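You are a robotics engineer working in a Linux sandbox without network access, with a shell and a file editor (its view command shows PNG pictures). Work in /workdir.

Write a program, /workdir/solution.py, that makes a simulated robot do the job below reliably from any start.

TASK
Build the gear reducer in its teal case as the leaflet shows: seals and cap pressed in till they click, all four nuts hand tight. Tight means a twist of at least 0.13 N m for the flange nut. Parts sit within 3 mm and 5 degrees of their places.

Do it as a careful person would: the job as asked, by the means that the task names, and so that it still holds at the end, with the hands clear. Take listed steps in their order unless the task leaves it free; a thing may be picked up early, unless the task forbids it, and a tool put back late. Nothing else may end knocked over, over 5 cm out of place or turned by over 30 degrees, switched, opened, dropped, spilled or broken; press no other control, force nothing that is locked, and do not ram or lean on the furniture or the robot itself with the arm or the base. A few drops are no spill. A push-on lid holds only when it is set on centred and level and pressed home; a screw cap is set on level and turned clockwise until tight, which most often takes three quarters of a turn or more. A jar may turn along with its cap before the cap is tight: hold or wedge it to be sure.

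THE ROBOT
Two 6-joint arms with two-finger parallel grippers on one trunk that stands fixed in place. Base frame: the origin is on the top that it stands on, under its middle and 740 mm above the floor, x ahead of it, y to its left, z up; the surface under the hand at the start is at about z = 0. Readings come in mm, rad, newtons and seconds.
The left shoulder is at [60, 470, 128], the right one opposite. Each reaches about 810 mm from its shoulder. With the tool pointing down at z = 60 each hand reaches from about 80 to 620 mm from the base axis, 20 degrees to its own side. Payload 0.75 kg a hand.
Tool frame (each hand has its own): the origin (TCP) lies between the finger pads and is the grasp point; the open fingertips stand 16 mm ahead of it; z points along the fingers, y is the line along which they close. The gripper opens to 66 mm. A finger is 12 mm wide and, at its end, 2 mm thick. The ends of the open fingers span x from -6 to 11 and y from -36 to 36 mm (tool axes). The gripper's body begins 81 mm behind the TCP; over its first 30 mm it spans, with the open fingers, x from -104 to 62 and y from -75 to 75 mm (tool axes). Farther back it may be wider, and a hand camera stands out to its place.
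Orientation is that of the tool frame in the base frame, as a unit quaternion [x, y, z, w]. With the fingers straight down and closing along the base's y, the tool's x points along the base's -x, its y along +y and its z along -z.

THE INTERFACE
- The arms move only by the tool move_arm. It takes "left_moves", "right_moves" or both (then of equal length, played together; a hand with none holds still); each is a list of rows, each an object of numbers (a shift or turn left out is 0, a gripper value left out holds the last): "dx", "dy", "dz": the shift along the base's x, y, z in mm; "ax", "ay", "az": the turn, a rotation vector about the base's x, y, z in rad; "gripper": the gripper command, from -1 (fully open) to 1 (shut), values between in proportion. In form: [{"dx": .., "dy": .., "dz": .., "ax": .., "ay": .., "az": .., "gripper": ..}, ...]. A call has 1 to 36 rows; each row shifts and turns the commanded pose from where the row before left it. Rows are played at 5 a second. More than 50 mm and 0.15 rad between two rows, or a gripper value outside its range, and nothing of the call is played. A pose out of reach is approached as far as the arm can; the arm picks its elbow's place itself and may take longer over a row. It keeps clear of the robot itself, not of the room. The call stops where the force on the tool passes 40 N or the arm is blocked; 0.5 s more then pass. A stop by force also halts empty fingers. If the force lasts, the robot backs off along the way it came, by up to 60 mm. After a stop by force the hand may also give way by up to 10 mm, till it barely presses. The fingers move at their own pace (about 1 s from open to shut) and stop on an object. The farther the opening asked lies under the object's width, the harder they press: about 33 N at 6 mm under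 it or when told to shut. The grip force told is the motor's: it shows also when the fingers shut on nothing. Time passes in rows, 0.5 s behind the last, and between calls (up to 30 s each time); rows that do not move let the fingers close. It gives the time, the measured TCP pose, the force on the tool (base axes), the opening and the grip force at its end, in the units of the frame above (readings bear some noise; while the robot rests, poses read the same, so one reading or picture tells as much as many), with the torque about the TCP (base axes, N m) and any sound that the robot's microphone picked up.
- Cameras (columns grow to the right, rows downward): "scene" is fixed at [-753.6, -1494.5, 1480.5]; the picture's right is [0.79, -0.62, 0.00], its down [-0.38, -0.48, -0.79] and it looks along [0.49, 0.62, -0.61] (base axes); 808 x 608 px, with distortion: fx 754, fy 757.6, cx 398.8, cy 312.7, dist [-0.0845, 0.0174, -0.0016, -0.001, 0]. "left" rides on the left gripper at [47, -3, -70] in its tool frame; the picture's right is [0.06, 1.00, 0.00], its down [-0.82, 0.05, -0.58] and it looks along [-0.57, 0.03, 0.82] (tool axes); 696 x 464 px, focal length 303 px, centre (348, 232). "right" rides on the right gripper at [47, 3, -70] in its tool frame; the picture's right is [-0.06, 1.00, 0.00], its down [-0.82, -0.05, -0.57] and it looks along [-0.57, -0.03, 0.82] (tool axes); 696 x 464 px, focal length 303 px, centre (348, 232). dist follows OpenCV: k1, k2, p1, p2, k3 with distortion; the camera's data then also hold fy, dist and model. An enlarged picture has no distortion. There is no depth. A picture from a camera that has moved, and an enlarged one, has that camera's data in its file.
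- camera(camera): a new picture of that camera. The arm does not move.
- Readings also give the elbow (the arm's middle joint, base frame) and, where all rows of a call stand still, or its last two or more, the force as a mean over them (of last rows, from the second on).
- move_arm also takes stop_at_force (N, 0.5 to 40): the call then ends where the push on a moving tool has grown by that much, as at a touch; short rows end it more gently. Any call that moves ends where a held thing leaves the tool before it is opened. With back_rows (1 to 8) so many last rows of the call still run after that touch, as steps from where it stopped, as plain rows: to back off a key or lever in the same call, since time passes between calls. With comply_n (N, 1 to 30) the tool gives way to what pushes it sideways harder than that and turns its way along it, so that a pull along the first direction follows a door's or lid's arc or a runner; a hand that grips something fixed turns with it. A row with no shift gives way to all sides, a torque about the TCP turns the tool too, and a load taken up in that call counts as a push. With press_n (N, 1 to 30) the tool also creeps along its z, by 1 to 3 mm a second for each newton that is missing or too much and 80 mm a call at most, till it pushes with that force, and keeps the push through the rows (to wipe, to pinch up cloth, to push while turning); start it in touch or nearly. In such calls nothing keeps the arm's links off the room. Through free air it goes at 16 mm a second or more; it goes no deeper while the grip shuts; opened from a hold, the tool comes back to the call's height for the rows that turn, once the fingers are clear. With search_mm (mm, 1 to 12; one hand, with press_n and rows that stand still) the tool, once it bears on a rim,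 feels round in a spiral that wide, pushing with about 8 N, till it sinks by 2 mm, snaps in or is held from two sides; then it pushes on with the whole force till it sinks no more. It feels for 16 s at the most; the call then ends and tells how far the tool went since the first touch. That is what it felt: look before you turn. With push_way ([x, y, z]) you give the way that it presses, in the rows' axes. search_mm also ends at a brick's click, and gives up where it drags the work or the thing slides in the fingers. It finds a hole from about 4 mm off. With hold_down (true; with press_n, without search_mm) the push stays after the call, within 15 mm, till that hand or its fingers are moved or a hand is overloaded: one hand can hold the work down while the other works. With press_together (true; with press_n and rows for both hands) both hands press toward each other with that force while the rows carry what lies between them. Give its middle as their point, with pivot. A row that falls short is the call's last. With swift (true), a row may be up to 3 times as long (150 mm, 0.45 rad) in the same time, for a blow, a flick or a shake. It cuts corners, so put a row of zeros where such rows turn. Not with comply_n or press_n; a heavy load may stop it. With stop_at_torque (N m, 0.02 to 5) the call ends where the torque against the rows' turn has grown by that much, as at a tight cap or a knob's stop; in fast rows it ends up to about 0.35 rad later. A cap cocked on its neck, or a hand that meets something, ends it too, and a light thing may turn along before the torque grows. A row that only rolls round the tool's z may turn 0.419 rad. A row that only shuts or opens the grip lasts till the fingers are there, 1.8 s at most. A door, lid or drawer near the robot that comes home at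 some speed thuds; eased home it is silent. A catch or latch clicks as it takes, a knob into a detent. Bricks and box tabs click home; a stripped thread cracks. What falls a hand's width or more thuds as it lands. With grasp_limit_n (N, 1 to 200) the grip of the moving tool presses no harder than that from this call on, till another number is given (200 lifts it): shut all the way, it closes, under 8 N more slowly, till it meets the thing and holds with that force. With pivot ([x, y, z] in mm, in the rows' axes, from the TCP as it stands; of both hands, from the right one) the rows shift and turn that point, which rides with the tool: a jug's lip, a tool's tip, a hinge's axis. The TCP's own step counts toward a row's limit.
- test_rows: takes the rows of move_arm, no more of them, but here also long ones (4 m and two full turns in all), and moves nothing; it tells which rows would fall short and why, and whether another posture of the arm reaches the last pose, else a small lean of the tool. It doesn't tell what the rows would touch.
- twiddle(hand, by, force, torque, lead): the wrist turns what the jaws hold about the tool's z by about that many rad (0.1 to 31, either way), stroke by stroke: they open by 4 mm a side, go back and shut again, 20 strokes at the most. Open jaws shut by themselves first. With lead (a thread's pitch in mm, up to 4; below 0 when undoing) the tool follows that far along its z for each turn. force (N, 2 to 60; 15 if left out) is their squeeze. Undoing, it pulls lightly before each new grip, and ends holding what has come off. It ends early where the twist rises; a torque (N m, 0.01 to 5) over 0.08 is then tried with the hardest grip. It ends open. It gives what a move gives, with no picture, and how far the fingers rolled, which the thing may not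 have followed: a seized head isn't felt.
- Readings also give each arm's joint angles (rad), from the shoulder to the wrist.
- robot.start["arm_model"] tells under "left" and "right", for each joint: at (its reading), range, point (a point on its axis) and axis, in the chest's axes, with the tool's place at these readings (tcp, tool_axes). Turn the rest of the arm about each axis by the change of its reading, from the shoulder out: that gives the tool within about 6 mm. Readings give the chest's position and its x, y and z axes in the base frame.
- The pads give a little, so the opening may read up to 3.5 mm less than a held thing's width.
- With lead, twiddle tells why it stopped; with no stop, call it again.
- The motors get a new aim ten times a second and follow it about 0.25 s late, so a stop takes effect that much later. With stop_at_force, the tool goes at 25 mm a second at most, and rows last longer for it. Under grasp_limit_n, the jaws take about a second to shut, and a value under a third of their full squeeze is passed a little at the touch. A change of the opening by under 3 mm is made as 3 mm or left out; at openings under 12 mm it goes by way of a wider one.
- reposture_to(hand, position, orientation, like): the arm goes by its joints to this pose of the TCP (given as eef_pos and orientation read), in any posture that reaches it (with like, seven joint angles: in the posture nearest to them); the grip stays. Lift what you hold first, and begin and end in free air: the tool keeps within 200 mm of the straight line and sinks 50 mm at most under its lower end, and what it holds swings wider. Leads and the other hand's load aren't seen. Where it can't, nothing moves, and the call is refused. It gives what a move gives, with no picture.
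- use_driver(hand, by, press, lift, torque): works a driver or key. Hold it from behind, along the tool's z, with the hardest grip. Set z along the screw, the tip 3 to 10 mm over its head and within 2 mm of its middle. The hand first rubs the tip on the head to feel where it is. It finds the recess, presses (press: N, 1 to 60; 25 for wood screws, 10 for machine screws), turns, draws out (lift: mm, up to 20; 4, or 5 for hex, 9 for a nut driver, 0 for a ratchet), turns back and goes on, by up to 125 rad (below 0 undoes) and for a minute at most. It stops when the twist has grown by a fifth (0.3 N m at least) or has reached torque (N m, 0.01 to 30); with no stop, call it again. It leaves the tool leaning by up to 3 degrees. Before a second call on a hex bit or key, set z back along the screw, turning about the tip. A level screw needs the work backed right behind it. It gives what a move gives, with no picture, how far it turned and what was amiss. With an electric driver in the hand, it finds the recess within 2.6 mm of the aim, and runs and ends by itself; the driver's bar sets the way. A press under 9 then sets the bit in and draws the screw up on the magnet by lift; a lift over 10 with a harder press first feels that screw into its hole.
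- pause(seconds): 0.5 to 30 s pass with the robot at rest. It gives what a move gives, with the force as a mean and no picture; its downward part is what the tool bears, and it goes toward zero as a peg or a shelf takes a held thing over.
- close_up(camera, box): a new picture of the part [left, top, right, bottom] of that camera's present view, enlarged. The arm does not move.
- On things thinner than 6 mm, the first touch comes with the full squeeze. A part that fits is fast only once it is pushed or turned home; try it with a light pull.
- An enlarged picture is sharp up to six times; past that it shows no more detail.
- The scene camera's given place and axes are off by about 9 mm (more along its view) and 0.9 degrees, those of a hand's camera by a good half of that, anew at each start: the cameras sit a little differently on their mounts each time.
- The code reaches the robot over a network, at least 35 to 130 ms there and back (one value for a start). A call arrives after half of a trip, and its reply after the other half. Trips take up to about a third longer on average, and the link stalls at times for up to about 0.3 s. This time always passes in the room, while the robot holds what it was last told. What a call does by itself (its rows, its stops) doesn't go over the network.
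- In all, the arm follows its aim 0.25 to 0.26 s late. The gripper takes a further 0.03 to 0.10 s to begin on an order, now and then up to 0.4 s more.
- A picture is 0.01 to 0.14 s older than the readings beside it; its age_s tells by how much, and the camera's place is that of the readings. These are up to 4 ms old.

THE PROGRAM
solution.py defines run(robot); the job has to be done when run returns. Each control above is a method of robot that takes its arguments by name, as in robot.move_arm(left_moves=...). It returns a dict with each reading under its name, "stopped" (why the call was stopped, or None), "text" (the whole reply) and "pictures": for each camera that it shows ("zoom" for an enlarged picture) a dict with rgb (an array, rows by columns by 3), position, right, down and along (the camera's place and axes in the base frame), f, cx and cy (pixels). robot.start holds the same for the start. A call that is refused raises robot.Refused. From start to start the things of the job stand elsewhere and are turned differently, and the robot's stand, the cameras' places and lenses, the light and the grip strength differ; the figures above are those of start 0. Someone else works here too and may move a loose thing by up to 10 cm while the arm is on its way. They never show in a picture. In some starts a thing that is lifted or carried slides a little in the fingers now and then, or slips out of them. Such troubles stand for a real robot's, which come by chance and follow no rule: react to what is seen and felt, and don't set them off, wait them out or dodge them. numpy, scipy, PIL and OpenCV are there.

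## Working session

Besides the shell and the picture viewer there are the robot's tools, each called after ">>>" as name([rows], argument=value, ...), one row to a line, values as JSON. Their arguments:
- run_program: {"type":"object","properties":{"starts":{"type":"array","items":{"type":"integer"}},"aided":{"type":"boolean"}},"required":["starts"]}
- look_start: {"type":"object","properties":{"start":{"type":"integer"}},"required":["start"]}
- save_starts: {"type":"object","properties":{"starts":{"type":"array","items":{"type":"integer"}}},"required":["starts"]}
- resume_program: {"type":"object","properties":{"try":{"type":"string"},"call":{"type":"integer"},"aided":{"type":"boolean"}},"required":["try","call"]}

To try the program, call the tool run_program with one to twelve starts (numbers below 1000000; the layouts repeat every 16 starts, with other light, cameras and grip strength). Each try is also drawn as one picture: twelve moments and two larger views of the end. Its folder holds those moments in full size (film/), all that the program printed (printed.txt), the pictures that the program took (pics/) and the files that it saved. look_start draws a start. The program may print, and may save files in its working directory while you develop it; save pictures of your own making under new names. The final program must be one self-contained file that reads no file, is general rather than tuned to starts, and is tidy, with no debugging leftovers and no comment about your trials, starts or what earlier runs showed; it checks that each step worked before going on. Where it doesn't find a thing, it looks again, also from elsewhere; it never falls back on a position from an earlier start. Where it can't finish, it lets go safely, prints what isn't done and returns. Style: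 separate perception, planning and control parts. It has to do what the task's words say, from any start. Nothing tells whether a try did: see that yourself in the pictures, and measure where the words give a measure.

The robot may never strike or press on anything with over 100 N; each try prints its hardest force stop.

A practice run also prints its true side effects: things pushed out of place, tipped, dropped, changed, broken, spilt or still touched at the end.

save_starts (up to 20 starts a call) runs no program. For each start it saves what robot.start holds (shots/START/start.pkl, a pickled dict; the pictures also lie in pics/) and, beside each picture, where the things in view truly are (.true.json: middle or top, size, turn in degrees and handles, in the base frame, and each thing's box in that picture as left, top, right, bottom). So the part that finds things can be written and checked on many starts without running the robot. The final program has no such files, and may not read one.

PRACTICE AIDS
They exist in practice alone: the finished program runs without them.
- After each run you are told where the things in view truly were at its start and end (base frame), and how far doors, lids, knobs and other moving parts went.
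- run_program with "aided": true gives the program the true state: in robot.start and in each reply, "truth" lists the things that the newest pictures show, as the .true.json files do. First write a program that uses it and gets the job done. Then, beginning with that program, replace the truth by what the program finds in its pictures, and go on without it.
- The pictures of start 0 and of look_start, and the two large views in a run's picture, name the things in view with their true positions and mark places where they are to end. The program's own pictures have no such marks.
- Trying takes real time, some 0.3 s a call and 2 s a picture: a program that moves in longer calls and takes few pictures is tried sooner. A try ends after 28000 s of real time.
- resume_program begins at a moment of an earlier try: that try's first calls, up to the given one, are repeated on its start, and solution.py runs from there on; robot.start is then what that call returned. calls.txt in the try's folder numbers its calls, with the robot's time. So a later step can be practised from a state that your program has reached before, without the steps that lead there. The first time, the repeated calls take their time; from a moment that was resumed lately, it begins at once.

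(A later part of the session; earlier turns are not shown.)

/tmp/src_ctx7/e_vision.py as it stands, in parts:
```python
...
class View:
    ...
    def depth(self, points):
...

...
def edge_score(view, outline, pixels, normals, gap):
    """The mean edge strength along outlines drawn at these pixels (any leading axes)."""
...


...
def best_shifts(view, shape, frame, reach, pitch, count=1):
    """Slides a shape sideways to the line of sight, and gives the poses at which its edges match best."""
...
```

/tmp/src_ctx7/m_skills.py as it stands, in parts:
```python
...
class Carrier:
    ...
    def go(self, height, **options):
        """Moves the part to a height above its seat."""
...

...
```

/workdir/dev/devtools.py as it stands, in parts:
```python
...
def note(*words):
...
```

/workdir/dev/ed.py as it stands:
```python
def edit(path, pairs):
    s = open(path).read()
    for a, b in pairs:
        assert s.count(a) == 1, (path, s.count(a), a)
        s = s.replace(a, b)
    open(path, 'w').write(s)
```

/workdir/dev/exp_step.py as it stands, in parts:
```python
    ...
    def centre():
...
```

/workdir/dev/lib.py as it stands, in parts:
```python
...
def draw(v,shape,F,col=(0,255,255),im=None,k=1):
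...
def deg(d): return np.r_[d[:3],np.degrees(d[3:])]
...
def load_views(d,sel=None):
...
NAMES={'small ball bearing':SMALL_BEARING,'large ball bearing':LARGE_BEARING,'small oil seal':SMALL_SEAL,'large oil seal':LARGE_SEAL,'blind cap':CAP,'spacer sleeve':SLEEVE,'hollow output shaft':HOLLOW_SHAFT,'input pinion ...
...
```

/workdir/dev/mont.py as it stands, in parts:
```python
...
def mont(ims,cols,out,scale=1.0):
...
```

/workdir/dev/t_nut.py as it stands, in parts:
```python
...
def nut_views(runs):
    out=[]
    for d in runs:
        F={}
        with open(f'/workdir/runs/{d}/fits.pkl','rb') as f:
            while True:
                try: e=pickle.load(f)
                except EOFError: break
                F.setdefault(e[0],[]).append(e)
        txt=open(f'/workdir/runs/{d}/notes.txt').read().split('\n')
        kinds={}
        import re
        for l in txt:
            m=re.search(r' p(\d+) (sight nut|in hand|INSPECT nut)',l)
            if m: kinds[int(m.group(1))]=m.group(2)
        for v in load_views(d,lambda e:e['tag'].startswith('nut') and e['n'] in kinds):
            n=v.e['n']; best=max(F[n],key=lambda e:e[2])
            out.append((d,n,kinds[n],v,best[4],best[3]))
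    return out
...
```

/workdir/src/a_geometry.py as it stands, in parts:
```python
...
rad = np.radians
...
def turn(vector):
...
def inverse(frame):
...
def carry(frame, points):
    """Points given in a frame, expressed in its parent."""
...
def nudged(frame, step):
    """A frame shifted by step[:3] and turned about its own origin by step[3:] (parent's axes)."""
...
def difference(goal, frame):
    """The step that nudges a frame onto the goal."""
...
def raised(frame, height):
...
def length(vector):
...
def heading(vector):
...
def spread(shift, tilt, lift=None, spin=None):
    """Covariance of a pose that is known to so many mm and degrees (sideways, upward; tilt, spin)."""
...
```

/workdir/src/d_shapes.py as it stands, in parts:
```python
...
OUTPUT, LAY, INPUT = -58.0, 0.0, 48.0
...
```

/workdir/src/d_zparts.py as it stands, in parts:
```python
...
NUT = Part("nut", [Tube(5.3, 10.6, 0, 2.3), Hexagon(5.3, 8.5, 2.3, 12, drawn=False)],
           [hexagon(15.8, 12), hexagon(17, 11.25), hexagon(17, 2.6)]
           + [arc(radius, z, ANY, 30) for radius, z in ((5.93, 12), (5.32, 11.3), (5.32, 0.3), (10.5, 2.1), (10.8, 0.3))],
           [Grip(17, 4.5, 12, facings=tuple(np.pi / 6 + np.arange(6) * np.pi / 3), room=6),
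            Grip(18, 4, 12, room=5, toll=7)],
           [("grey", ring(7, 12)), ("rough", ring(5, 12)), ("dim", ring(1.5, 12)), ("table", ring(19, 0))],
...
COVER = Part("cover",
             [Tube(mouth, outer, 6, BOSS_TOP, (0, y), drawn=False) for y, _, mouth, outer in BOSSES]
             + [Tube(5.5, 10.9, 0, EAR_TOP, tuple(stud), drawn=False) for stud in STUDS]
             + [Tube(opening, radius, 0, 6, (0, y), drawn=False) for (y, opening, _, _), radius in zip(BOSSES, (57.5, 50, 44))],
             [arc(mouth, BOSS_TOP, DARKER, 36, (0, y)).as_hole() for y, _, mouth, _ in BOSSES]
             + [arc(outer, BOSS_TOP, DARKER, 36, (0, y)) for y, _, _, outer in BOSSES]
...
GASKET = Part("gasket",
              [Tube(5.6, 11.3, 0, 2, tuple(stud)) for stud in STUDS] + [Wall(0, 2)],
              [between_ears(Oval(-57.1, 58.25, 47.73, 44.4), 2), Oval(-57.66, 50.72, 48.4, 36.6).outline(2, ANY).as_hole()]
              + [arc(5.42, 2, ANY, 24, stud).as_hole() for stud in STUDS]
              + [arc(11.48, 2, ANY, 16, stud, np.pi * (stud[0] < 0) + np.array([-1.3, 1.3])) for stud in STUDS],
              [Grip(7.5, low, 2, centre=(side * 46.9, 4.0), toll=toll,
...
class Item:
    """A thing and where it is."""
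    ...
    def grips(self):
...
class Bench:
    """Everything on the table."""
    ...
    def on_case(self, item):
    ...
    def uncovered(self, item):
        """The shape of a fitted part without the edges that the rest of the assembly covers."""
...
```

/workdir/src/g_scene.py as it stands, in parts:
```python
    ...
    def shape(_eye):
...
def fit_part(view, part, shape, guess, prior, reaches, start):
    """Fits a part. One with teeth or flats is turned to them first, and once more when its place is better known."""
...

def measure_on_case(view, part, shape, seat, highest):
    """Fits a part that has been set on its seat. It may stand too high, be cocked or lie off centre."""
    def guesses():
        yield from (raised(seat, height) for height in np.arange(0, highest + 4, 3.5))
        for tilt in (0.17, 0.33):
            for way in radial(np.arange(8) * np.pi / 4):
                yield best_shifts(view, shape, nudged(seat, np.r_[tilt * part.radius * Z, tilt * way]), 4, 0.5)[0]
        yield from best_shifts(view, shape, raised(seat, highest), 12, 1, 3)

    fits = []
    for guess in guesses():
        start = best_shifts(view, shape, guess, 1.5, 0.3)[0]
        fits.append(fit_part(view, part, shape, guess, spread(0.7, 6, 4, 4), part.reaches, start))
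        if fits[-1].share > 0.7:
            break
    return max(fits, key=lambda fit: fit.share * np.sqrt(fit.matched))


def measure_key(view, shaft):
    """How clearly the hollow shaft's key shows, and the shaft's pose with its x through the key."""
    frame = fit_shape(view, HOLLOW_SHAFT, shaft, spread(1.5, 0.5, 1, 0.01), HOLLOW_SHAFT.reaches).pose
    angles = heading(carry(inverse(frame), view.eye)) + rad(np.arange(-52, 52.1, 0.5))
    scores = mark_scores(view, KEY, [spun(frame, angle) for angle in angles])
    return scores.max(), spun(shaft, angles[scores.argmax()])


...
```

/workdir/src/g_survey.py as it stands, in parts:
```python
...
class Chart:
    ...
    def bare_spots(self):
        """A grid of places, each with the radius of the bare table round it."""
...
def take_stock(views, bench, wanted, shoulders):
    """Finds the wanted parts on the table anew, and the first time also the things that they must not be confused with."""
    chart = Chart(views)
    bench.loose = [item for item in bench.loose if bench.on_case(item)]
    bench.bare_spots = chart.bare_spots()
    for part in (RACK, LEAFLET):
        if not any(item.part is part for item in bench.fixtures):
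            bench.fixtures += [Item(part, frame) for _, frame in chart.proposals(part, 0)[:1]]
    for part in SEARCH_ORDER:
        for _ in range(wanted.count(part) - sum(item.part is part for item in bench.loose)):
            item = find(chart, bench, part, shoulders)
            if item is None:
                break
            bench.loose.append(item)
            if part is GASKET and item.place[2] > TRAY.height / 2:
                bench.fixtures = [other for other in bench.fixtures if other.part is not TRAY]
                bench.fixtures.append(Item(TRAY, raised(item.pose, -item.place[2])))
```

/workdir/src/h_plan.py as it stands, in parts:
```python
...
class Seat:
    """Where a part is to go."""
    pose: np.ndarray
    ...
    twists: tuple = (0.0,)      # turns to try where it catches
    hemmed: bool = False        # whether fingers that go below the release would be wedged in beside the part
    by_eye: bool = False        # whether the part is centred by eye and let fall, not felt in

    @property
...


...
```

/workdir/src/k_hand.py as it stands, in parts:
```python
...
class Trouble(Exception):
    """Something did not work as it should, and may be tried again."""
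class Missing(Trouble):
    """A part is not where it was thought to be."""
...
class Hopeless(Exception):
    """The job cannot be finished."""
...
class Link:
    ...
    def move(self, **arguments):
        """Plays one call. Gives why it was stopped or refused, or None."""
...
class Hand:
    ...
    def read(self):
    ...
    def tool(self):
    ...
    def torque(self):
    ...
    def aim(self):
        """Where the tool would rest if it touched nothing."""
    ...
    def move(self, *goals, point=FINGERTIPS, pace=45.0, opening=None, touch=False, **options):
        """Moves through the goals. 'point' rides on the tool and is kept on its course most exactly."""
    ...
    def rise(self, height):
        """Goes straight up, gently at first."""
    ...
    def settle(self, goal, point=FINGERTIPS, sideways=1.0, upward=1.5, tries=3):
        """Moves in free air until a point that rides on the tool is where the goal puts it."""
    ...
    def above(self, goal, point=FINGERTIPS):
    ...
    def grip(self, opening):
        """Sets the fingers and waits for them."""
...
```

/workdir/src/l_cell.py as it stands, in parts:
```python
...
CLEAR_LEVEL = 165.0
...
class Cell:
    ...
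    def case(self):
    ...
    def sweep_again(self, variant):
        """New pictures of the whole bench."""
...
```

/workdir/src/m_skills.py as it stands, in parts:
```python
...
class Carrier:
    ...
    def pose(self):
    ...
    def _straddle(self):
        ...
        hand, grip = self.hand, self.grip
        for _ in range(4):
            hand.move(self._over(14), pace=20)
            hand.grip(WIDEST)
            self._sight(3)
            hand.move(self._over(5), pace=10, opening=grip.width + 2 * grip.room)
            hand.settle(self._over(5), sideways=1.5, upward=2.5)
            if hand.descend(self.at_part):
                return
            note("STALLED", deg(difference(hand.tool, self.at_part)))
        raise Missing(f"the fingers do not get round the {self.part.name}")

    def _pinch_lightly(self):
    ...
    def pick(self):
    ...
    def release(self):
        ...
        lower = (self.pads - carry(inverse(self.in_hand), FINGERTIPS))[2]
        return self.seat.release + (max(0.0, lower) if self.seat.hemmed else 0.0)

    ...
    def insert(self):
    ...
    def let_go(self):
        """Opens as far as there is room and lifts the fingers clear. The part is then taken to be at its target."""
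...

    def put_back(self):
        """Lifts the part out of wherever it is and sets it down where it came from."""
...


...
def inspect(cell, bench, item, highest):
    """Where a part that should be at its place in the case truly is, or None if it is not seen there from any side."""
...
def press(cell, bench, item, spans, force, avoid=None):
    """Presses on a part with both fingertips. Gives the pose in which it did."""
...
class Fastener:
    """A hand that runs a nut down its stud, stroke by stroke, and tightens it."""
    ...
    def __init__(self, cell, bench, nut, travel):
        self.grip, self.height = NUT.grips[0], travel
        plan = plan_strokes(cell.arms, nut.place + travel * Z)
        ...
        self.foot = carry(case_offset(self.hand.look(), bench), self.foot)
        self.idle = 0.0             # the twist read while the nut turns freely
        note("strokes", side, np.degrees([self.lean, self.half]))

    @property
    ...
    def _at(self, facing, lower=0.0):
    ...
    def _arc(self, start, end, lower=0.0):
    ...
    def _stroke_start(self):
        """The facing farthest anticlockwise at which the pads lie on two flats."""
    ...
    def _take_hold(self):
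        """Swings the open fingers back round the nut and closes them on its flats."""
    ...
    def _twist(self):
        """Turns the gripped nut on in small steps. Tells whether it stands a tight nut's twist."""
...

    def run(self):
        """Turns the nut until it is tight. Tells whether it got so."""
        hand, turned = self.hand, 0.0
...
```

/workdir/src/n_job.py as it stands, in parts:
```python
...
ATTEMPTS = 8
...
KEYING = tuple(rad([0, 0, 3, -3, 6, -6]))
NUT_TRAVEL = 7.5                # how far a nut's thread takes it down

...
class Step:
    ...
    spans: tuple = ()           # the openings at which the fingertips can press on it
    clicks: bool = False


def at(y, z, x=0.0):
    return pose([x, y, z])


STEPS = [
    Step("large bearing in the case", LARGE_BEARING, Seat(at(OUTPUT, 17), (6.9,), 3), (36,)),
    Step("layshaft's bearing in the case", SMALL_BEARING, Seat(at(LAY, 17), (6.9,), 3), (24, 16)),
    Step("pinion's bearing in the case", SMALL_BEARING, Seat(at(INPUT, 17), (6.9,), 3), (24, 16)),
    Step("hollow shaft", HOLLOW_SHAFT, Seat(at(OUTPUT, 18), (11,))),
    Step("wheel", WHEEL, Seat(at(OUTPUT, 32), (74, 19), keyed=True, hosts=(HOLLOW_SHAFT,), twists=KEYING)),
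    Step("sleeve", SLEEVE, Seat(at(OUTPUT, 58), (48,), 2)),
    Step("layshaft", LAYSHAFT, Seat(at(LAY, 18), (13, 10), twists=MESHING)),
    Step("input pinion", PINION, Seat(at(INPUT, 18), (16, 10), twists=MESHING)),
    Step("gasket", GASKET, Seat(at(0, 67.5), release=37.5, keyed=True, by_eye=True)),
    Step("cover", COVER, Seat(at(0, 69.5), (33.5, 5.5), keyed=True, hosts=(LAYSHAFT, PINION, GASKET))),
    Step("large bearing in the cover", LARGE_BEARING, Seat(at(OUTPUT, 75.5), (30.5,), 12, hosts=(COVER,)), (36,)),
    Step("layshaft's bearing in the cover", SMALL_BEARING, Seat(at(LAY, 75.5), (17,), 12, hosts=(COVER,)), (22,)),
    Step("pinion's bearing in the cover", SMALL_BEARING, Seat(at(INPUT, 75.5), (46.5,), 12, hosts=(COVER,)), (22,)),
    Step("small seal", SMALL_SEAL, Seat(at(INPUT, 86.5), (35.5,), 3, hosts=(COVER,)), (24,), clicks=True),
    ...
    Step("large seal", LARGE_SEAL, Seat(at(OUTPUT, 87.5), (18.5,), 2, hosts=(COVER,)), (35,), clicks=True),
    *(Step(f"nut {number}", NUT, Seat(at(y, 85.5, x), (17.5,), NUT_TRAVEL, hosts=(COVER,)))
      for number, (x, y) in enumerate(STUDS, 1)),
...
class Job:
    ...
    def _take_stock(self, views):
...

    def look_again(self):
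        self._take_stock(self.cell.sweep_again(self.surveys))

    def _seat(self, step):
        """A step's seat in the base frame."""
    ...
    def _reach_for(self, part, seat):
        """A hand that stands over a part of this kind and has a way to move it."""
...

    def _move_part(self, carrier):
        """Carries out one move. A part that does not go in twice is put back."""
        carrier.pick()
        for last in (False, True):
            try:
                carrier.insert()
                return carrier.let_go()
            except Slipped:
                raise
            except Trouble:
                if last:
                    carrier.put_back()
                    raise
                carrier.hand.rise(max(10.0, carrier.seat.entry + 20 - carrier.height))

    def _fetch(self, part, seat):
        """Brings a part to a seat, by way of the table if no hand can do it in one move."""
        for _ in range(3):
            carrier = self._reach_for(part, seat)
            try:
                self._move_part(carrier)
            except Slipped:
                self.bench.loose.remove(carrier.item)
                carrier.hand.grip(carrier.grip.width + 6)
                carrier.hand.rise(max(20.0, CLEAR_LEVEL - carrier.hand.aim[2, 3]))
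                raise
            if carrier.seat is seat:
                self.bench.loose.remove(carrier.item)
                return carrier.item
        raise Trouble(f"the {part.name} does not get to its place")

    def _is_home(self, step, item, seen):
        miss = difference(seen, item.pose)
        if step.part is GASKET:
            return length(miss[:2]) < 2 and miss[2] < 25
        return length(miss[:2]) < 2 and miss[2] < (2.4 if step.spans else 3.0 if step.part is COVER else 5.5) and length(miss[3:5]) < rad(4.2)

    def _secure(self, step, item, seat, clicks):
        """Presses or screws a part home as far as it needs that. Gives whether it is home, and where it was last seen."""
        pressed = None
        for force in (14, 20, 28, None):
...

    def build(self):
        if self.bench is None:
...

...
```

```bash
cd /workdir; python - <<'E'
exec(open('/workdir/dev/ed.py').read())
edit('src/h_plan.py',[('''    hemmed: bool = False        # whether fingers that go below the release would be wedged in beside the part
''','')])
edit('src/m_skills.py',[
('(max(0.0, lower) if self.seat.hemmed else 0.0)','(max(0.0, lower) if self.seat.release > 0 else 0.0)'),
('self.grip, self.height = NUT.grips[0], travel','self.grip, self.height = replace(NUT.grips[0], low=5.5), travel'),
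('''        for _ in range(4):
            start = self._stroke_start()
            hand.move(*self._arc(self.facing, start))
            hand.settle(self._at(start), sideways=1.5)
            width = hand.grip(0)
            if 14 < width < 19.3:
                return start
            note("nut width", width)
            hand.grip(self.OPEN)
            self.height = max(-1.0, self.height + (2 if width > 19 else -3))
''','''        start, lower = self._stroke_start(), 0.0
        hand.move(*self._arc(self.facing, start))
        for _ in range(5):
            hand.settle(self._at(start, lower), sideways=1.5, tries=5)
            width = hand.grip(0)
            if 14 < width < 19.3:
                return start
            note("nut width", width, hand.above(self._at(start)))
            hand.grip(self.OPEN)
            lower += -1.5 if width > 19 else 2.5
            hand.move(self._at(start, lower - 3), self._at(start, lower), pace=4)
'''),
])
s=open('src/m_skills.py').read()
i=s.index('    def run(self):\n        """Turns the nut')
s=s[:i]+'''    def _stroke(self, start):
        """Turns the gripped nut on. Tells whether it has stopped and stands a tight nut's twist."""
        end = self.outward - self.half
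        lower = self.PITCH * (start - end) / (2 * np.pi) + (2.0 if self.turned < 4 else 0)
        if self.hand.move(*self._arc(start, end, lower), touch=True, stop_at_torque=self.TIGHT):
            return self._twist()
        self.idle = self.hand.torque[2]
        return False

    def run(self):
        """Turns the nut until it is tight, and tries that once more with a new grip. Tells whether it got so."""
        hand, tight = self.hand, 0
        hand.move(raised(self._at(self._stroke_start()), 16), pace=20, opening=self.OPEN)
        hand.move(self._at(self._stroke_start()), pace=6)
        try:
            while tight < 2 and self.turned < 55:
                start = self._take_hold()
                try:
                    tight = tight + 1 if (self._twist() if tight else self._stroke(start)) else 0
                except Slipped:
                    tight = 0
                self.flats, swept = self.facing, max(0.3, start - self.facing)
                self.height = max(0.0, self.height - self.PITCH * swept / (2 * np.pi))
                self.turned += swept
                note("turned %.1f" % self.turned, hand.tool[:3, 3] - self.foot, round(self.height, 1), hand.opening, hand.force, hand.torque, tight)
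                hand.grip(self.OPEN)
            return tight == 2
        finally:
            hand.grip(self.OPEN)
            hand.rise(45)
'''
s=s.replace('''        self.idle = 0.0             # the twist read while the nut turns freely
''','''        self.idle = 0.0             # the twist read while the nut turns freely
        self.turned = 0.0
''')
open('src/m_skills.py','w').write(s)

s=open('src/n_job.py').read()
i=s.index('    def _move_part(self, carrier):'); j=s.index('    def build(self):')
s=s[:i]+'''    def _move_part(self, carrier):
        """Carries out one move. A part that does not go in is put back."""
        carrier.pick()
        try:
            carrier.insert()
        except Slipped:
            raise
        except Trouble:
            carrier.put_back()
            raise
        carrier.let_go()

    def _fetch(self, step):
        """Brings a step's part to its seat, by way of the table if no hand can do it in one move."""
        seat = self._seat(step)
        for _ in range(3):
            carrier = self._reach_for(step.part, seat)
            try:
                self._move_part(carrier)
            except Slipped as slip:
                self.bench.loose.remove(carrier.item)
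                lost_at = carrier.pose
                carrier.leave()
                if length((lost_at - seat.pose)[:2, 3]) > 15:
                    raise Missing(str(slip)) from slip
                return Item(step.part, seat.pose.copy())
            if carrier.seat is seat:
                self.bench.loose.remove(carrier.item)
                return carrier.item
        raise Trouble(f"the {step.part.name} does not get to its place")

    def _secure(self, step, item, clicks):
        """Presses or screws a part home as far as it needs that. Gives whether it is home, and where it was last seen."""
        pressed, tight, seen = None, False, None
        for force in (*step.forces, None):
            seen = inspect(self.cell, self.bench, item, step.seat.entry)
            if seen is None:
                break
            miss = difference(seen, item.pose)
            if step.is_home(miss) and (tight if step.part is NUT else not step.clicks or self.cell.link.clicks > clicks):
                return True, seen
            if force is None or not step.has_entered(miss):
                break
            if step.part is NUT:
                item.pose[:3, :3] = turn(heading(seen[:3, 0]) * Z)
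                tight = Fastener(self.cell, self.bench, item, float(np.clip(miss[2], 0, NUT_TRAVEL))).run()
            else:
                pressed = press(self.cell, self.bench, item, step.spans, force, pressed)
        return False, seen

    def do(self, step):
        """Goes at a step until its part is seen to be home."""
        bench, clicks = self.bench, self.cell.link.clicks
        placed, lost = None, False
        for _ in range(ATTEMPTS):
            try:
                if lost:
                    self.look_again()
                    lost = False
                if placed is None:
                    placed = self._fetch(step)
                    bench.fitted.append(placed)
                home, seen = self._secure(step, placed, clicks)
                if home:
                    return
                bench.fitted.remove(placed)
                placed = None
                if seen is None:
                    raise Missing(f"the {step.part.name} is not in its place")
                bench.loose.append(Item(step.part, seen))
            except Trouble as trouble:
                print(f"{step.name}: {trouble}")
                note("TROUBLE", repr(trouble))
                lost = lost or isinstance(trouble, Missing)
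        raise Hopeless(f"the {step.part.name} could not be fitted")

'''+s[j:]
open('src/n_job.py','w').write(s)
edit('src/n_job.py',[
('NUT_TRAVEL = 7.5  ','NUT_TRAVEL = 9.0  '),
('''    clicks: bool = False

''','''    clicks: bool = False

    @property
    def forces(self):
        """How hard the part may be pressed, go after go. A nut gets as many goes."""
        return (35, 35, 35) if self.clicks else (14, 20, 28) if self.spans or self.part is NUT else ()

    def has_entered(self, miss):
        """Whether a part that is so far off its place can be pressed or screwed home from there."""
        if self.part is NUT:
            return length(miss[:2]) < 2.2 and miss[2] < self.seat.entry - 3
        return length(miss[:2]) < 4

    def is_home(self, miss):
        if self.part is GASKET:
            return length(miss[:2]) < 2 and miss[2] < 25
        height = 3.5 if self.clicks else 2.4 if self.spans or self.part is NUT else 3.0 if self.part is COVER else 5.5
        return length(miss[:2]) < 2 and miss[2] < height and length(miss[3:5]) < rad(4.2)

'''),
('Seat(at(OUTPUT, 75.5), (30.5,), 12,','Seat(at(OUTPUT, 75.5), (30.5,), 12.7,'),
('Seat(at(LAY, 75.5), (17,), 12,','Seat(at(LAY, 75.5), (17,), 13.5,'),
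('Seat(at(INPUT, 75.5), (46.5,), 12,','Seat(at(INPUT, 75.5), (46.5,), 13.5,'),
('Seat(at(y, 85.5, x), (17.5,), NUT_TRAVEL','Seat(at(y, 84.8, x), (18.2,), NUT_TRAVEL'),
])
edit('src/m_skills.py',[
('''    def put_back(self):''','''    def leave(self):
        """Goes up and away after the part has been lost."""
        self.holding = False
        self.hand.grip(self.grip.width + 6)
        self.hand.rise(max(20.0, CLEAR_LEVEL - self.hand.aim[2, 3]))

    def put_back(self):'''),
])
E
grep -h 'INSPECT \(small seal\|cap\|large seal\)' runs/04[0-3]*/notes.txt runs/03*/notes.txt | sed 's/  */ /g' | cut -c1-110;  grep -h -A14 'INSPECT small seal' runs/043_start18/notes.txt | sed 's/  */ /g' | cut -c1-150
```

```text
1274 1012 c757 p255 INSPECT small seal 0.8 72 [ 0.15 -0.18 2.97 0.5 0.8 -0. ]
1396 1064 c796 p266 INSPECT cap 0.71 57 [-0.23 0.15 3.18 5.12 -3.7 0.01]
1526 1118 c838 p277 INSPECT large seal 0.66 75 [-0.4 0.35 3.81 2.02 -6.67 -0.02]
1034 863 c701 p257 INSPECT small seal 0.8 74 [-0.29 -0.04 4.17 -0.33 0.1 0. ]
1132 913 c740 p268 INSPECT cap 0.88 69 [ 0.03 -0.23 3.48 0.49 -0.11 -0. ]
1250 959 c779 p279 INSPECT large seal 0.78 88 [-0.82 -0.01 4.09 -0.9 -4.24 -0.02]
1932 1504 c1150 p397 INSPECT small seal 0.78 72 [-0.33 0.41 2.94 0.06 0.27 -0. ]
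2037 1553 c1189 p408 INSPECT cap 0.78 61 [-0.22 0.1 2.48 5.07 -4.03 0.01]
2192 1608 c1231 p419 INSPECT large seal 0.68 77 [-0.75 0.07 4.98 -1.33 -3.29 -0.02]
1213 977 c712 p254 INSPECT small seal 0.73 77 [ 0.17 -0.22 3.17 -2.66 -3.7 0.01]
1306 1031 c756 p267 INSPECT cap 0.9 70 [-0.17 -0.54 3.84 -0.44 0.47 -0. ]
1464 1094 c807 p280 INSPECT large seal 0.69 79 [-0.32 -0.38 4.69 3.7 1.82 -0.01]
1150 899 c690 p236 INSPECT small seal 0.82 75 [-0.55 0.07 3.86 -0.24 0.01 0. ]
1235 950 c729 p247 INSPECT cap 0.74 61 [-0.05 0.14 2.61 5.07 -2.51 0.01]
1346 1000 c768 p258 INSPECT large seal 0.7 81 [-0.7 -0.19 4.89 -1.33 -3.46 -0.02]
1034 863 c701 p257 INSPECT small seal 0.8 74 [-0.29 -0.04 4.17 -0.33 0.1 0. ]
1034 863 c701 p257 TRUTH small oil seal [-2. 49.] t0 y-130.0 z[88.0, 96.0]
1039 870 c704 p258 case seen 0.66 714 [-0.14 0.04 -0.25 -0.1 0.01 -0.15]
1046 875 c707 p258 touched left 24 [-0.19 -0.33 1.33 -0.53 -0.53 -0.01] [ 3.2 -5.2 2.3]
1057 876 c708 p258 bear 12.0 [ 1.4 -3.6 8.1] [363.26 32.5 111.48]
1069 878 c709 p258 bear 24.0 [-1.2 0.7 13.1] [363.07 32.51 111.53]
1081 880 c710 p258 >> None heard: snap
1081 880 c710 p258 bear 36.0 [-4.6 5. 21.1] [362.98 32.63 110.67]
1091 883 c712 p258 CHECKPOINT cap 712
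1091 883 c712 p258 PLAN cap [ 261.42 -374.26 1. ] right 0.0 [ 0. 0. 30. 60.] 34 True
1096 890 c716 p259 sight cap 0.91 [-0.32 0.44 -1.27 -0.02 0.04 -0. ]
1098 892 c719 p260 sight cap 0.92 [-0.12 -0.2 0.23 -0.02 0.01 0. ]
1100 895 c721 p260 at grasp [-0.66 -1.94 0.36 -0.28 -0.16 -0.03]
1101 896 c722 p260 gripped 36.3 38
1104 898 c724 p261 in hand 0.96 66 [-0.29 -0.2 0.31 0.01 -0.63 0.07] [-2.03 -0.18 0.56 -0.31 -0.64 -0.19]
```

```bash
cd /workdir; python - <<'E'
exec(open('/workdir/dev/ed.py').read())
edit('src/n_job.py',[
('''        height = 3.5 if self.clicks else 2.4''','''        height = 5.5 if self.clicks else 2.4'''),
('''        pressed, tight, seen = None, False, None
        for force in (*step.forces, None):
            seen = inspect(self.cell, self.bench, item, step.seat.entry)
            if seen is None:
                break
            miss = difference(seen, item.pose)
            if step.is_home(miss) and (tight if step.part is NUT else not step.clicks or self.cell.link.clicks > clicks):
                return True, seen
''','''        pressed, tight, seen = None, False, None
        for force in (*step.forces, None):
            if step.clicks and self.cell.link.clicks > clicks:
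                return True, seen
            seen = inspect(self.cell, self.bench, item, step.seat.entry)
            if seen is None:
                break
            miss = difference(seen, item.pose)
            if step.is_home(miss) and (tight if step.part is NUT else not step.clicks or force is None):
                return True, seen
'''),
('''    def look_again(self):
        self._take_stock(self.cell.sweep_again(self.surveys))
''','''    def _search(self, step):
        """Looks at the whole bench anew. If a part for the step is short there and stands on its seat, gives that."""
        self._take_stock(self.cell.sweep_again(self.surveys))
        if sum(item.part is step.part for item in self.bench.loose) < sum(other.part is step.part for other in self.todo):
            item = Item(step.part, self.bench.case.pose @ step.seat.pose)
            if inspect(self.cell, self.bench, item, step.seat.entry) is not None:
                return item
        return None
'''),
('''                if lost:
                    self.look_again()
                    lost = False
                if placed is None:
                    placed = self._fetch(step)
                    bench.fitted.append(placed)
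''','''                if placed is None:
                    placed, lost = self._search(step) if lost else None, False
                    placed = placed or self._fetch(step)
                    bench.fitted.append(placed)
'''),
('lost = lost or isinstance(trouble, Missing)','lost |= isinstance(trouble, Missing)'),
])
edit('src/g_survey.py',[
('''    bench.loose = [item for item in bench.loose if bench.on_case(item)]
    bench.bare_spots = chart.bare_spots()''','''    bench.loose, bench.bare_spots = [], chart.bare_spots()'''),
('wanted.count(part) - sum(item.part is part for item in bench.loose)','wanted.count(part)'),
])
E
cat > dev/t_lean.py <<'E'
exec(open('/workdir/dev/lib.py').read())
def build(case,upto):
    B=Bench(case,[]); B.fitted=[Item(s.part,case@s.seat.pose) for s in STEPS[:upto+1]]; return B
ims=[]
for d,ns,k in (('043_start20',(163,165,167),6),('043_start25',(159,),6),('043_start28',(113,),5)):
  for v in load_views(d,lambda e:e['n'] in ns):
    B=build(v.e['case'],k); it=B.fitted[-1]; t=time.time()
    f=measure_on_case(v,it.part,B.uncovered(it),it.pose,STEPS[k].seat.entry)
    print(d,v.e['n'],round(f.share,2),f.matched,deg(difference(f.pose,it.pose)),round(time.time()-t,1),[(x['centre'],x['tilt']) for x in v.e['truth'] if NAMES.get(x['name']) is it.part],it.middle)
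    ims.append(draw(v,B.uncovered(it),f.pose))
mont(ims,3,'/workdir/pics/a.png',.9)
E
rm -f pics/a.png; python dev/t_lean.py
```

```text
043_start20 163 0.35 87 [  0.83  -4.48   9.92 -17.04   0.78  -6.28] 6.2 [([412.0, -4.0, 57.0], 16)] [415.97 -10.77  52.  ]
043_start20 165 0.31 82 [  1.77   0.22   4.67 -10.19   0.32   2.92] 6.5 [([412.0, -4.0, 57.0], 16)] [415.97 -10.77  52.  ]
043_start20 167 0.4 115 [ 2.18  3.53  7.57 -9.49 -0.28 -5.3 ] 6.3 [([412.0, -4.0, 57.0], 16)] [415.97 -10.77  52.  ]
043_start25 159 0.59 182 [ -0.22   0.22   4.01 -10.07  -0.01  -5.31] 6.4 [([360.0, 45.0, 56.0], 12)] [358.9   38.43  52.  ]
043_start28 113 0.44 37 [ 0.24  0.28 26.8  -2.58  2.21  0.  ] 0.9 [([219.0, 53.0, 15.0], 151)] [413.91 -69.33  66.25]
```

View /workdir/pics/a.png

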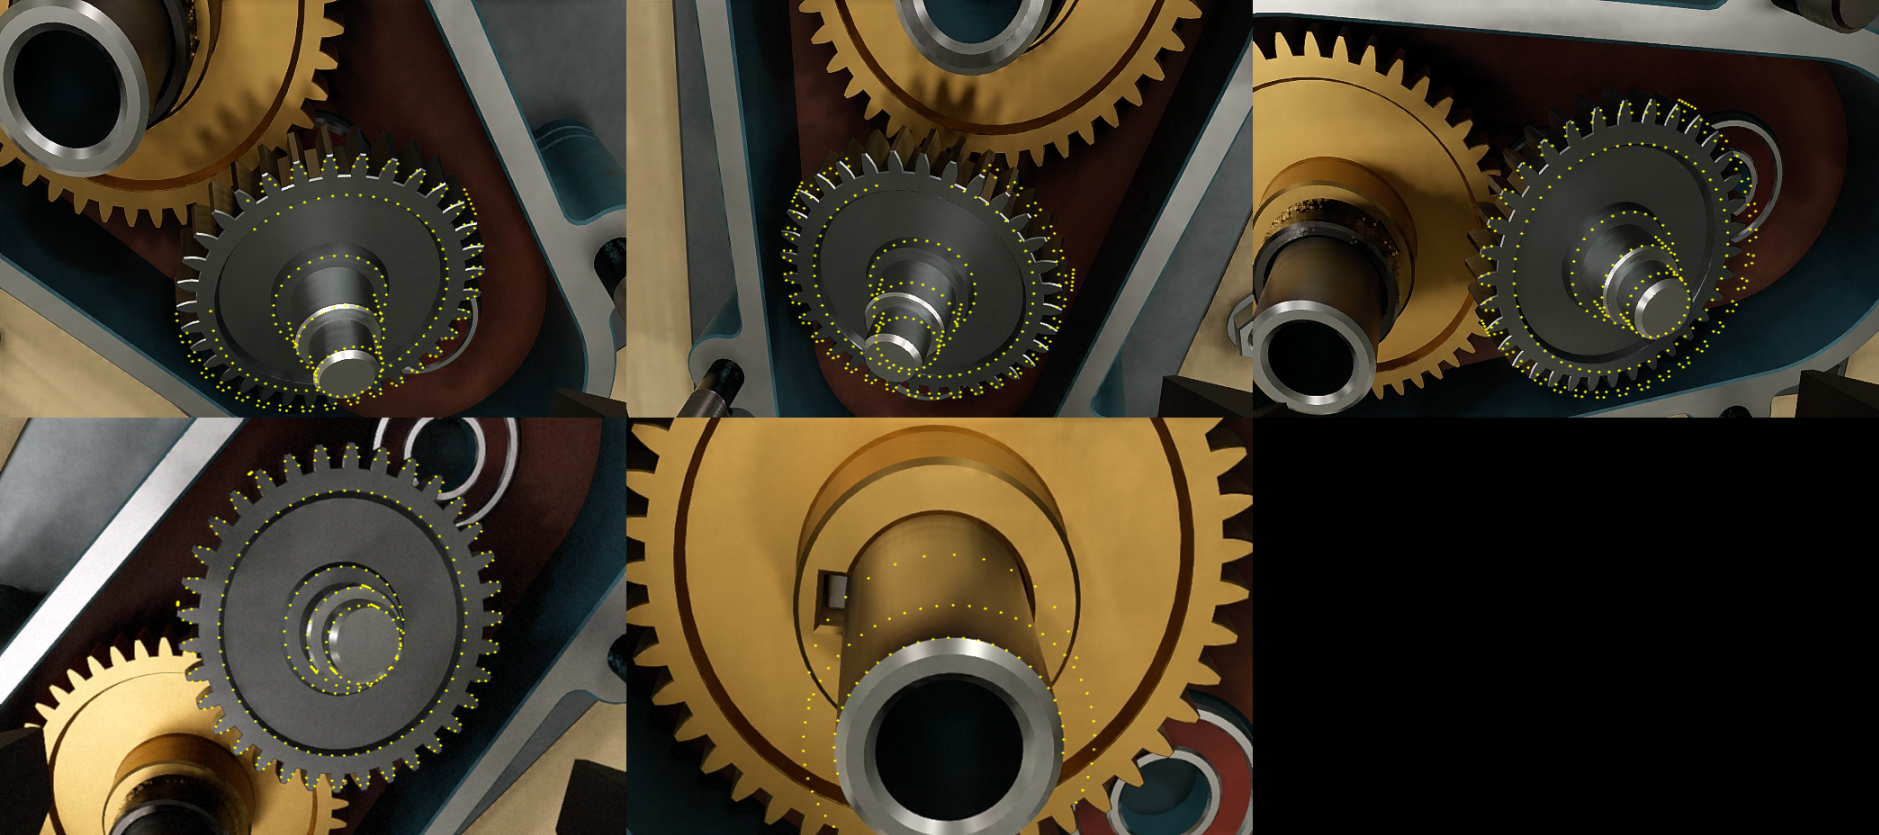

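```bash
cd /workdir; python - <<'E'
exec(open('/workdir/dev/ed.py').read())
s=open('src/g_scene.py').read()
i=s.index('def measure_on_case('); j=s.index('def measure_key(')
s=s[:i]+'''def leaning_poses(view, part, shape, seat, count):
    """The poses at which the edges of a part that leans on its seat match best."""
    outline = shape(carry(inverse(seat), view.eye))
    outline = outline[::max(1, len(outline) // 120)]
    slopes = np.arange(-0.4, 0.41, 0.035 if part.height > 30 else 0.08)
    frames = [nudged(seat, np.r_[0, 0, height, x, y, 0])
              for x in slopes for y in slopes for height in (0, 3, 6, 9, 12) if np.hypot(x, y) < 0.41]
    pixels, normals = (np.array(column) for column in zip(*(view.normals(outline.placed(frame)) for frame in frames)))
    scores = edge_score(view, outline, pixels, normals, 0.8 * view.f / view.depth(seat[:3, 3]))
    return [frames[index] for index in np.argsort(-scores)[:count]]


def measure_on_case(view, part, shape, seat, highest):
    """Fits a part that has been set on its seat. It may stand too high, lean or lie off centre."""
    def guesses():
        yield from ((raised(seat, height), 0.7) for height in np.arange(0, highest + 4, 3.5))
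        yield from ((frame, 1.5) for frame in leaning_poses(view, part, shape, seat, 8))
        yield from ((frame, 1.5) for frame in best_shifts(view, shape, raised(seat, highest), 12, 1, 3))

    fits = []
    for guess, doubt in guesses():
        start = best_shifts(view, shape, guess, 2 * doubt, 0.4 * doubt)[0]
        fits.append(fit_part(view, part, shape, guess, spread(doubt, 6, 4, 4), part.reaches, start))
        if fits[-1].share > part.plain + 0.22:
            break
    return max(fits, key=lambda fit: fit.share * np.sqrt(fit.matched))


'''+s[j:]
open('src/g_scene.py','w').write(s)
E
python dev/t_lean.py
cat > dev/t_insp.py <<'E'
exec(open('/workdir/dev/lib.py').read())
import re
names=[s.name for s in STEPS]
for d in sys.argv[1:]:
    K={}
    for l in open(f'/workdir/runs/{d}/notes.txt'):
        m=re.search(r' p(\d+) INSPECT ([a-z ]+) ([0-9.]+) \d+ \[(.*)\]',l)
        if m: K[int(m.group(1))]=(float(m.group(3)),np.array(m.group(4).split(),float))
    for v in load_views(d,lambda e:e['n'] in K):
        k=names.index(v.e['tag']); case=v.e['case']
        if STEPS[k].part is NUT: continue
        B=Bench(case,[]); B.fitted=[Item(s.part,case@s.seat.pose) for s in STEPS[:k+1]]; it=B.fitted[-1]; t=time.time()
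        f=measure_on_case(v,it.part,B.uncovered(it),it.pose,STEPS[k].seat.entry); new=deg(difference(f.pose,it.pose)); s0,old=K[v.e['n']]
        dz=abs(new-old)
        if dz[:2].max()>1.2 or dz[2]>1.5 or dz[3:5].max()>2 or f.share<s0-.04 or time.time()-t>3: print(d[-2:],v.e['n'],v.e['tag'],s0,round(f.share,2),old[:5].round(1),new[:5].round(1),round(time.time()-t,1))
E
python dev/t_insp.py 043_start{16,18,19,22,25,29}
```

```text
043_start20 163 0.56 152 [ -0.2   -1.     4.   -14.47   4.61   4.46] 4.4 [([412.0, -4.0, 57.0], 16)] [415.97 -10.77  52.  ]
043_start20 165 0.74 188 [ -0.49  -1.28   3.96 -15.26   3.63  -6.29] 1.7 [([412.0, -4.0, 57.0], 16)] [415.97 -10.77  52.  ]
043_start20 167 0.63 185 [ -0.68  -1.06   4.62 -14.92   3.6   -6.14] 4.3 [([412.0, -4.0, 57.0], 16)] [415.97 -10.77  52.  ]
043_start25 159 0.69 203 [  1.11  -0.99   3.77 -11.52  -1.76  -5.46] 1.7 [([360.0, 45.0, 56.0], 12)] [358.9   38.43  52.  ]
043_start28 113 0.45 38 [ 0.33  0.31 26.87 -2.45  1.88  0.  ] 0.7 [([219.0, 53.0, 15.0], 151)] [413.91 -69.33  66.25]
16 153 wheel 0.55 0.65 [-0.6  0.2  2.5 -0.1  0.2] [-1.3 -0.9  4.8 -0.5 -0.5] 8.4
16 174 layshaft 0.62 0.63 [ 0.3  0.2 -0.4  0.2 -0. ] [ 0.3  0.1 -0.1  0.2 -0.1] 4.5
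16 266 cap 0.71 0.82 [-0.2  0.2  3.2  5.1 -3.7] [-0.3 -0.3  2.6 -0.2 -0.4] 0.0
16 277 large seal 0.66 0.9 [-0.4  0.4  3.8  2.  -6.7] [ 0.   0.3  3.1 -0.6  0.5] 0.0
18 142 wheel 0.55 0.59 [-0.4 -0.6  2.8 -0.1  0.6] [-0.9 -0.9  2.7  0.   0.5] 8.6
18 168 layshaft 0.6 0.62 [-0.2  0.3 -0.9  0.6 -0.1] [-0.6 -0.  -1.7  0.4  0.1] 4.3
18 231 layshaft's bearing in the cover 0.73 0.79 [-0.2  0.6  4.6 -3.   7. ] [-0.   0.6  2.8 -1.9  7. ] 0.0
18 268 cap 0.88 0.82 [ 0.  -0.2  3.5  0.5 -0.1] [-0.1 -0.7  2.1 -0.4 -1.2] 0.0
18 279 large seal 0.78 0.68 [-0.8 -0.   4.1 -0.9 -4.2] [-0.4 -0.3  1.4  3.8 -2.5] 0.0
19 74 pinion's bearing in the case 0.84 0.53 [-3.6  0.5  3.   5.4 17.8] [-2.2 -0.8 -0.2  7.6 12.8] 0.4
19 181 sleeve 0.75 0.84 [ 0.   0.5  1.  -0.4 -0.6] [ 0.   1.1 -1.4 -0.2 -0.4] 0.4
19 287 large bearing in the cover 0.66 0.75 [ 1.1  2.8  8.1  4.8 -3.1] [-0.4  0.9 10.3  0.6 -0.8] 0.1
19 305 layshaft's bearing in the cover 0.74 0.7 [ 0.1  0.6 -0.3  0.4  0.4] [-0.   0.5 -0.8 -1.4 -0.2] 0.0
19 387 pinion's bearing in the cover 0.76 0.72 [ 0.2 -0.2 -1.  -1.   1.6] [ 0.1 -0.3 -0.8 -0.3  1.3] 0.0
19 408 cap 0.78 0.91 [-0.2  0.1  2.5  5.1 -4. ] [-0.8  0.1  2.3 -0.5 -0.3] 0.0
19 419 large seal 0.68 0.85 [-0.8  0.1  5.  -1.3 -3.3] [-0.2  0.2  2.6 -0.4  0.2] 0.0
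22 54 large bearing in the case 0.79 0.75 [-0.1  0.4 -1.  -0.6  0.6] [-0.2  0.1 -0.7 -0.7 -1.6] 0.0
22 103 pinion's bearing in the case 0.84 0.46 [-3.2  0.1  1.3  4.2 16.6] [-1.6 -0.3 -0.1  5.8  9.4] 0.4
22 139 wheel 0.53 0.8 [-0.1 -0.2  1.5 -0.2 -0.7] [-1.3 -1.1  4.2 -0.2  0. ] 6.0
22 233 layshaft's bearing in the cover 0.71 0.73 [ 0.1  0.5 -0.3  0.1 -0.5] [ 0.2  0.3 -2.   0.4 -0.7] 0.0
22 254 small seal 0.73 0.75 [ 0.2 -0.2  3.2 -2.7 -3.7] [-0.  -0.3  1.6  3.3 -3.5] 0.0
22 267 cap 0.9 0.94 [-0.2 -0.5  3.8 -0.4  0.5] [ 0.2 -0.5  2.1 -0.  -0. ] 0.0
22 280 large seal 0.69 0.9 [-0.3 -0.4  4.7  3.7  1.8] [ 0.4 -0.4  2.3  0.   0.3] 0.0
25 54 large bearing in the case 0.77 0.73 [-0.   0.4 -1.1 -0.7  0.6] [-0.1  0.3 -0.9 -0.6 -1.5] 0.0
25 80 pinion's bearing in the case 0.67 0.71 [ 0.2 -0.5 -2.6  0.6  1.9] [ 0.1 -1.  -1.9 -2.5  2.1] 0.2
25 111 wheel 0.61 0.66 [-0.3  0.7  1.7 -0.2  0.2] [ 0.1  0.3  1.9 -0.7  0.2] 7.8
25 169 layshaft 0.64 0.65 [ 0.2  0.  -1.3 -0.1 -0. ] [ 0.3 -0.1 -1.5 -0.1 -0.1] 4.1
25 220 large bearing in the cover 0.9 0.85 [ 0.1  0.4  9.9 -2.8 -0.4] [-0.1  0.4  8.9 -2.5 -0.7] 0.1
29 54 large bearing in the case 0.79 0.71 [-0.1  0.3 -0.8 -0.7  0.8] [-0.3  0.1 -0.9 -0.1 -1.6] 0.0
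29 107 wheel 0.75 0.57 [-1.1 -1.2  4.4  0.   0.5] [-0.8 -0.9  0.8  0.8  0.4] 7.3
29 117 sleeve 0.91 0.82 [ 0.2  0.4 -1.4 -0.  -0. ] [-0.1 -0.2 -2.3  0.2 -0.3] 0.0
29 145 layshaft 0.58 0.67 [-1.2  1.2  1.2 -2.3 10.7] [-0.5 -0.3  2.6 -3.3 10.3] 3.7
29 201 large bearing in the cover 0.8 0.7 [ 0.3  0.4 10.4 -2.  -1.6] [-0.1 -0.2  8.6 -1.  -2.4] 0.0
29 225 pinion's bearing in the cover 0.68 0.69 [ 0.1 -0.2 -1.5  0.6  1.9] [ 0.2 -0.9 -2.  -1.2 -0.5] 0.6
29 236 small seal 0.82 0.76 [-0.6  0.1  3.9 -0.2  0. ] [-0.  -0.2  2.7 -0.2  0.2] 0.0
29 247 cap 0.74 0.86 [-0.   0.1  2.6  5.1 -2.5] [ 0.  -0.6  2.9 -0.3  0.2] 0.0
29 258 large seal 0.7 0.71 [-0.7 -0.2  4.9 -1.3 -3.5] [-0.7 -0.7  3.2  1.5 -4.2] 0.1
```

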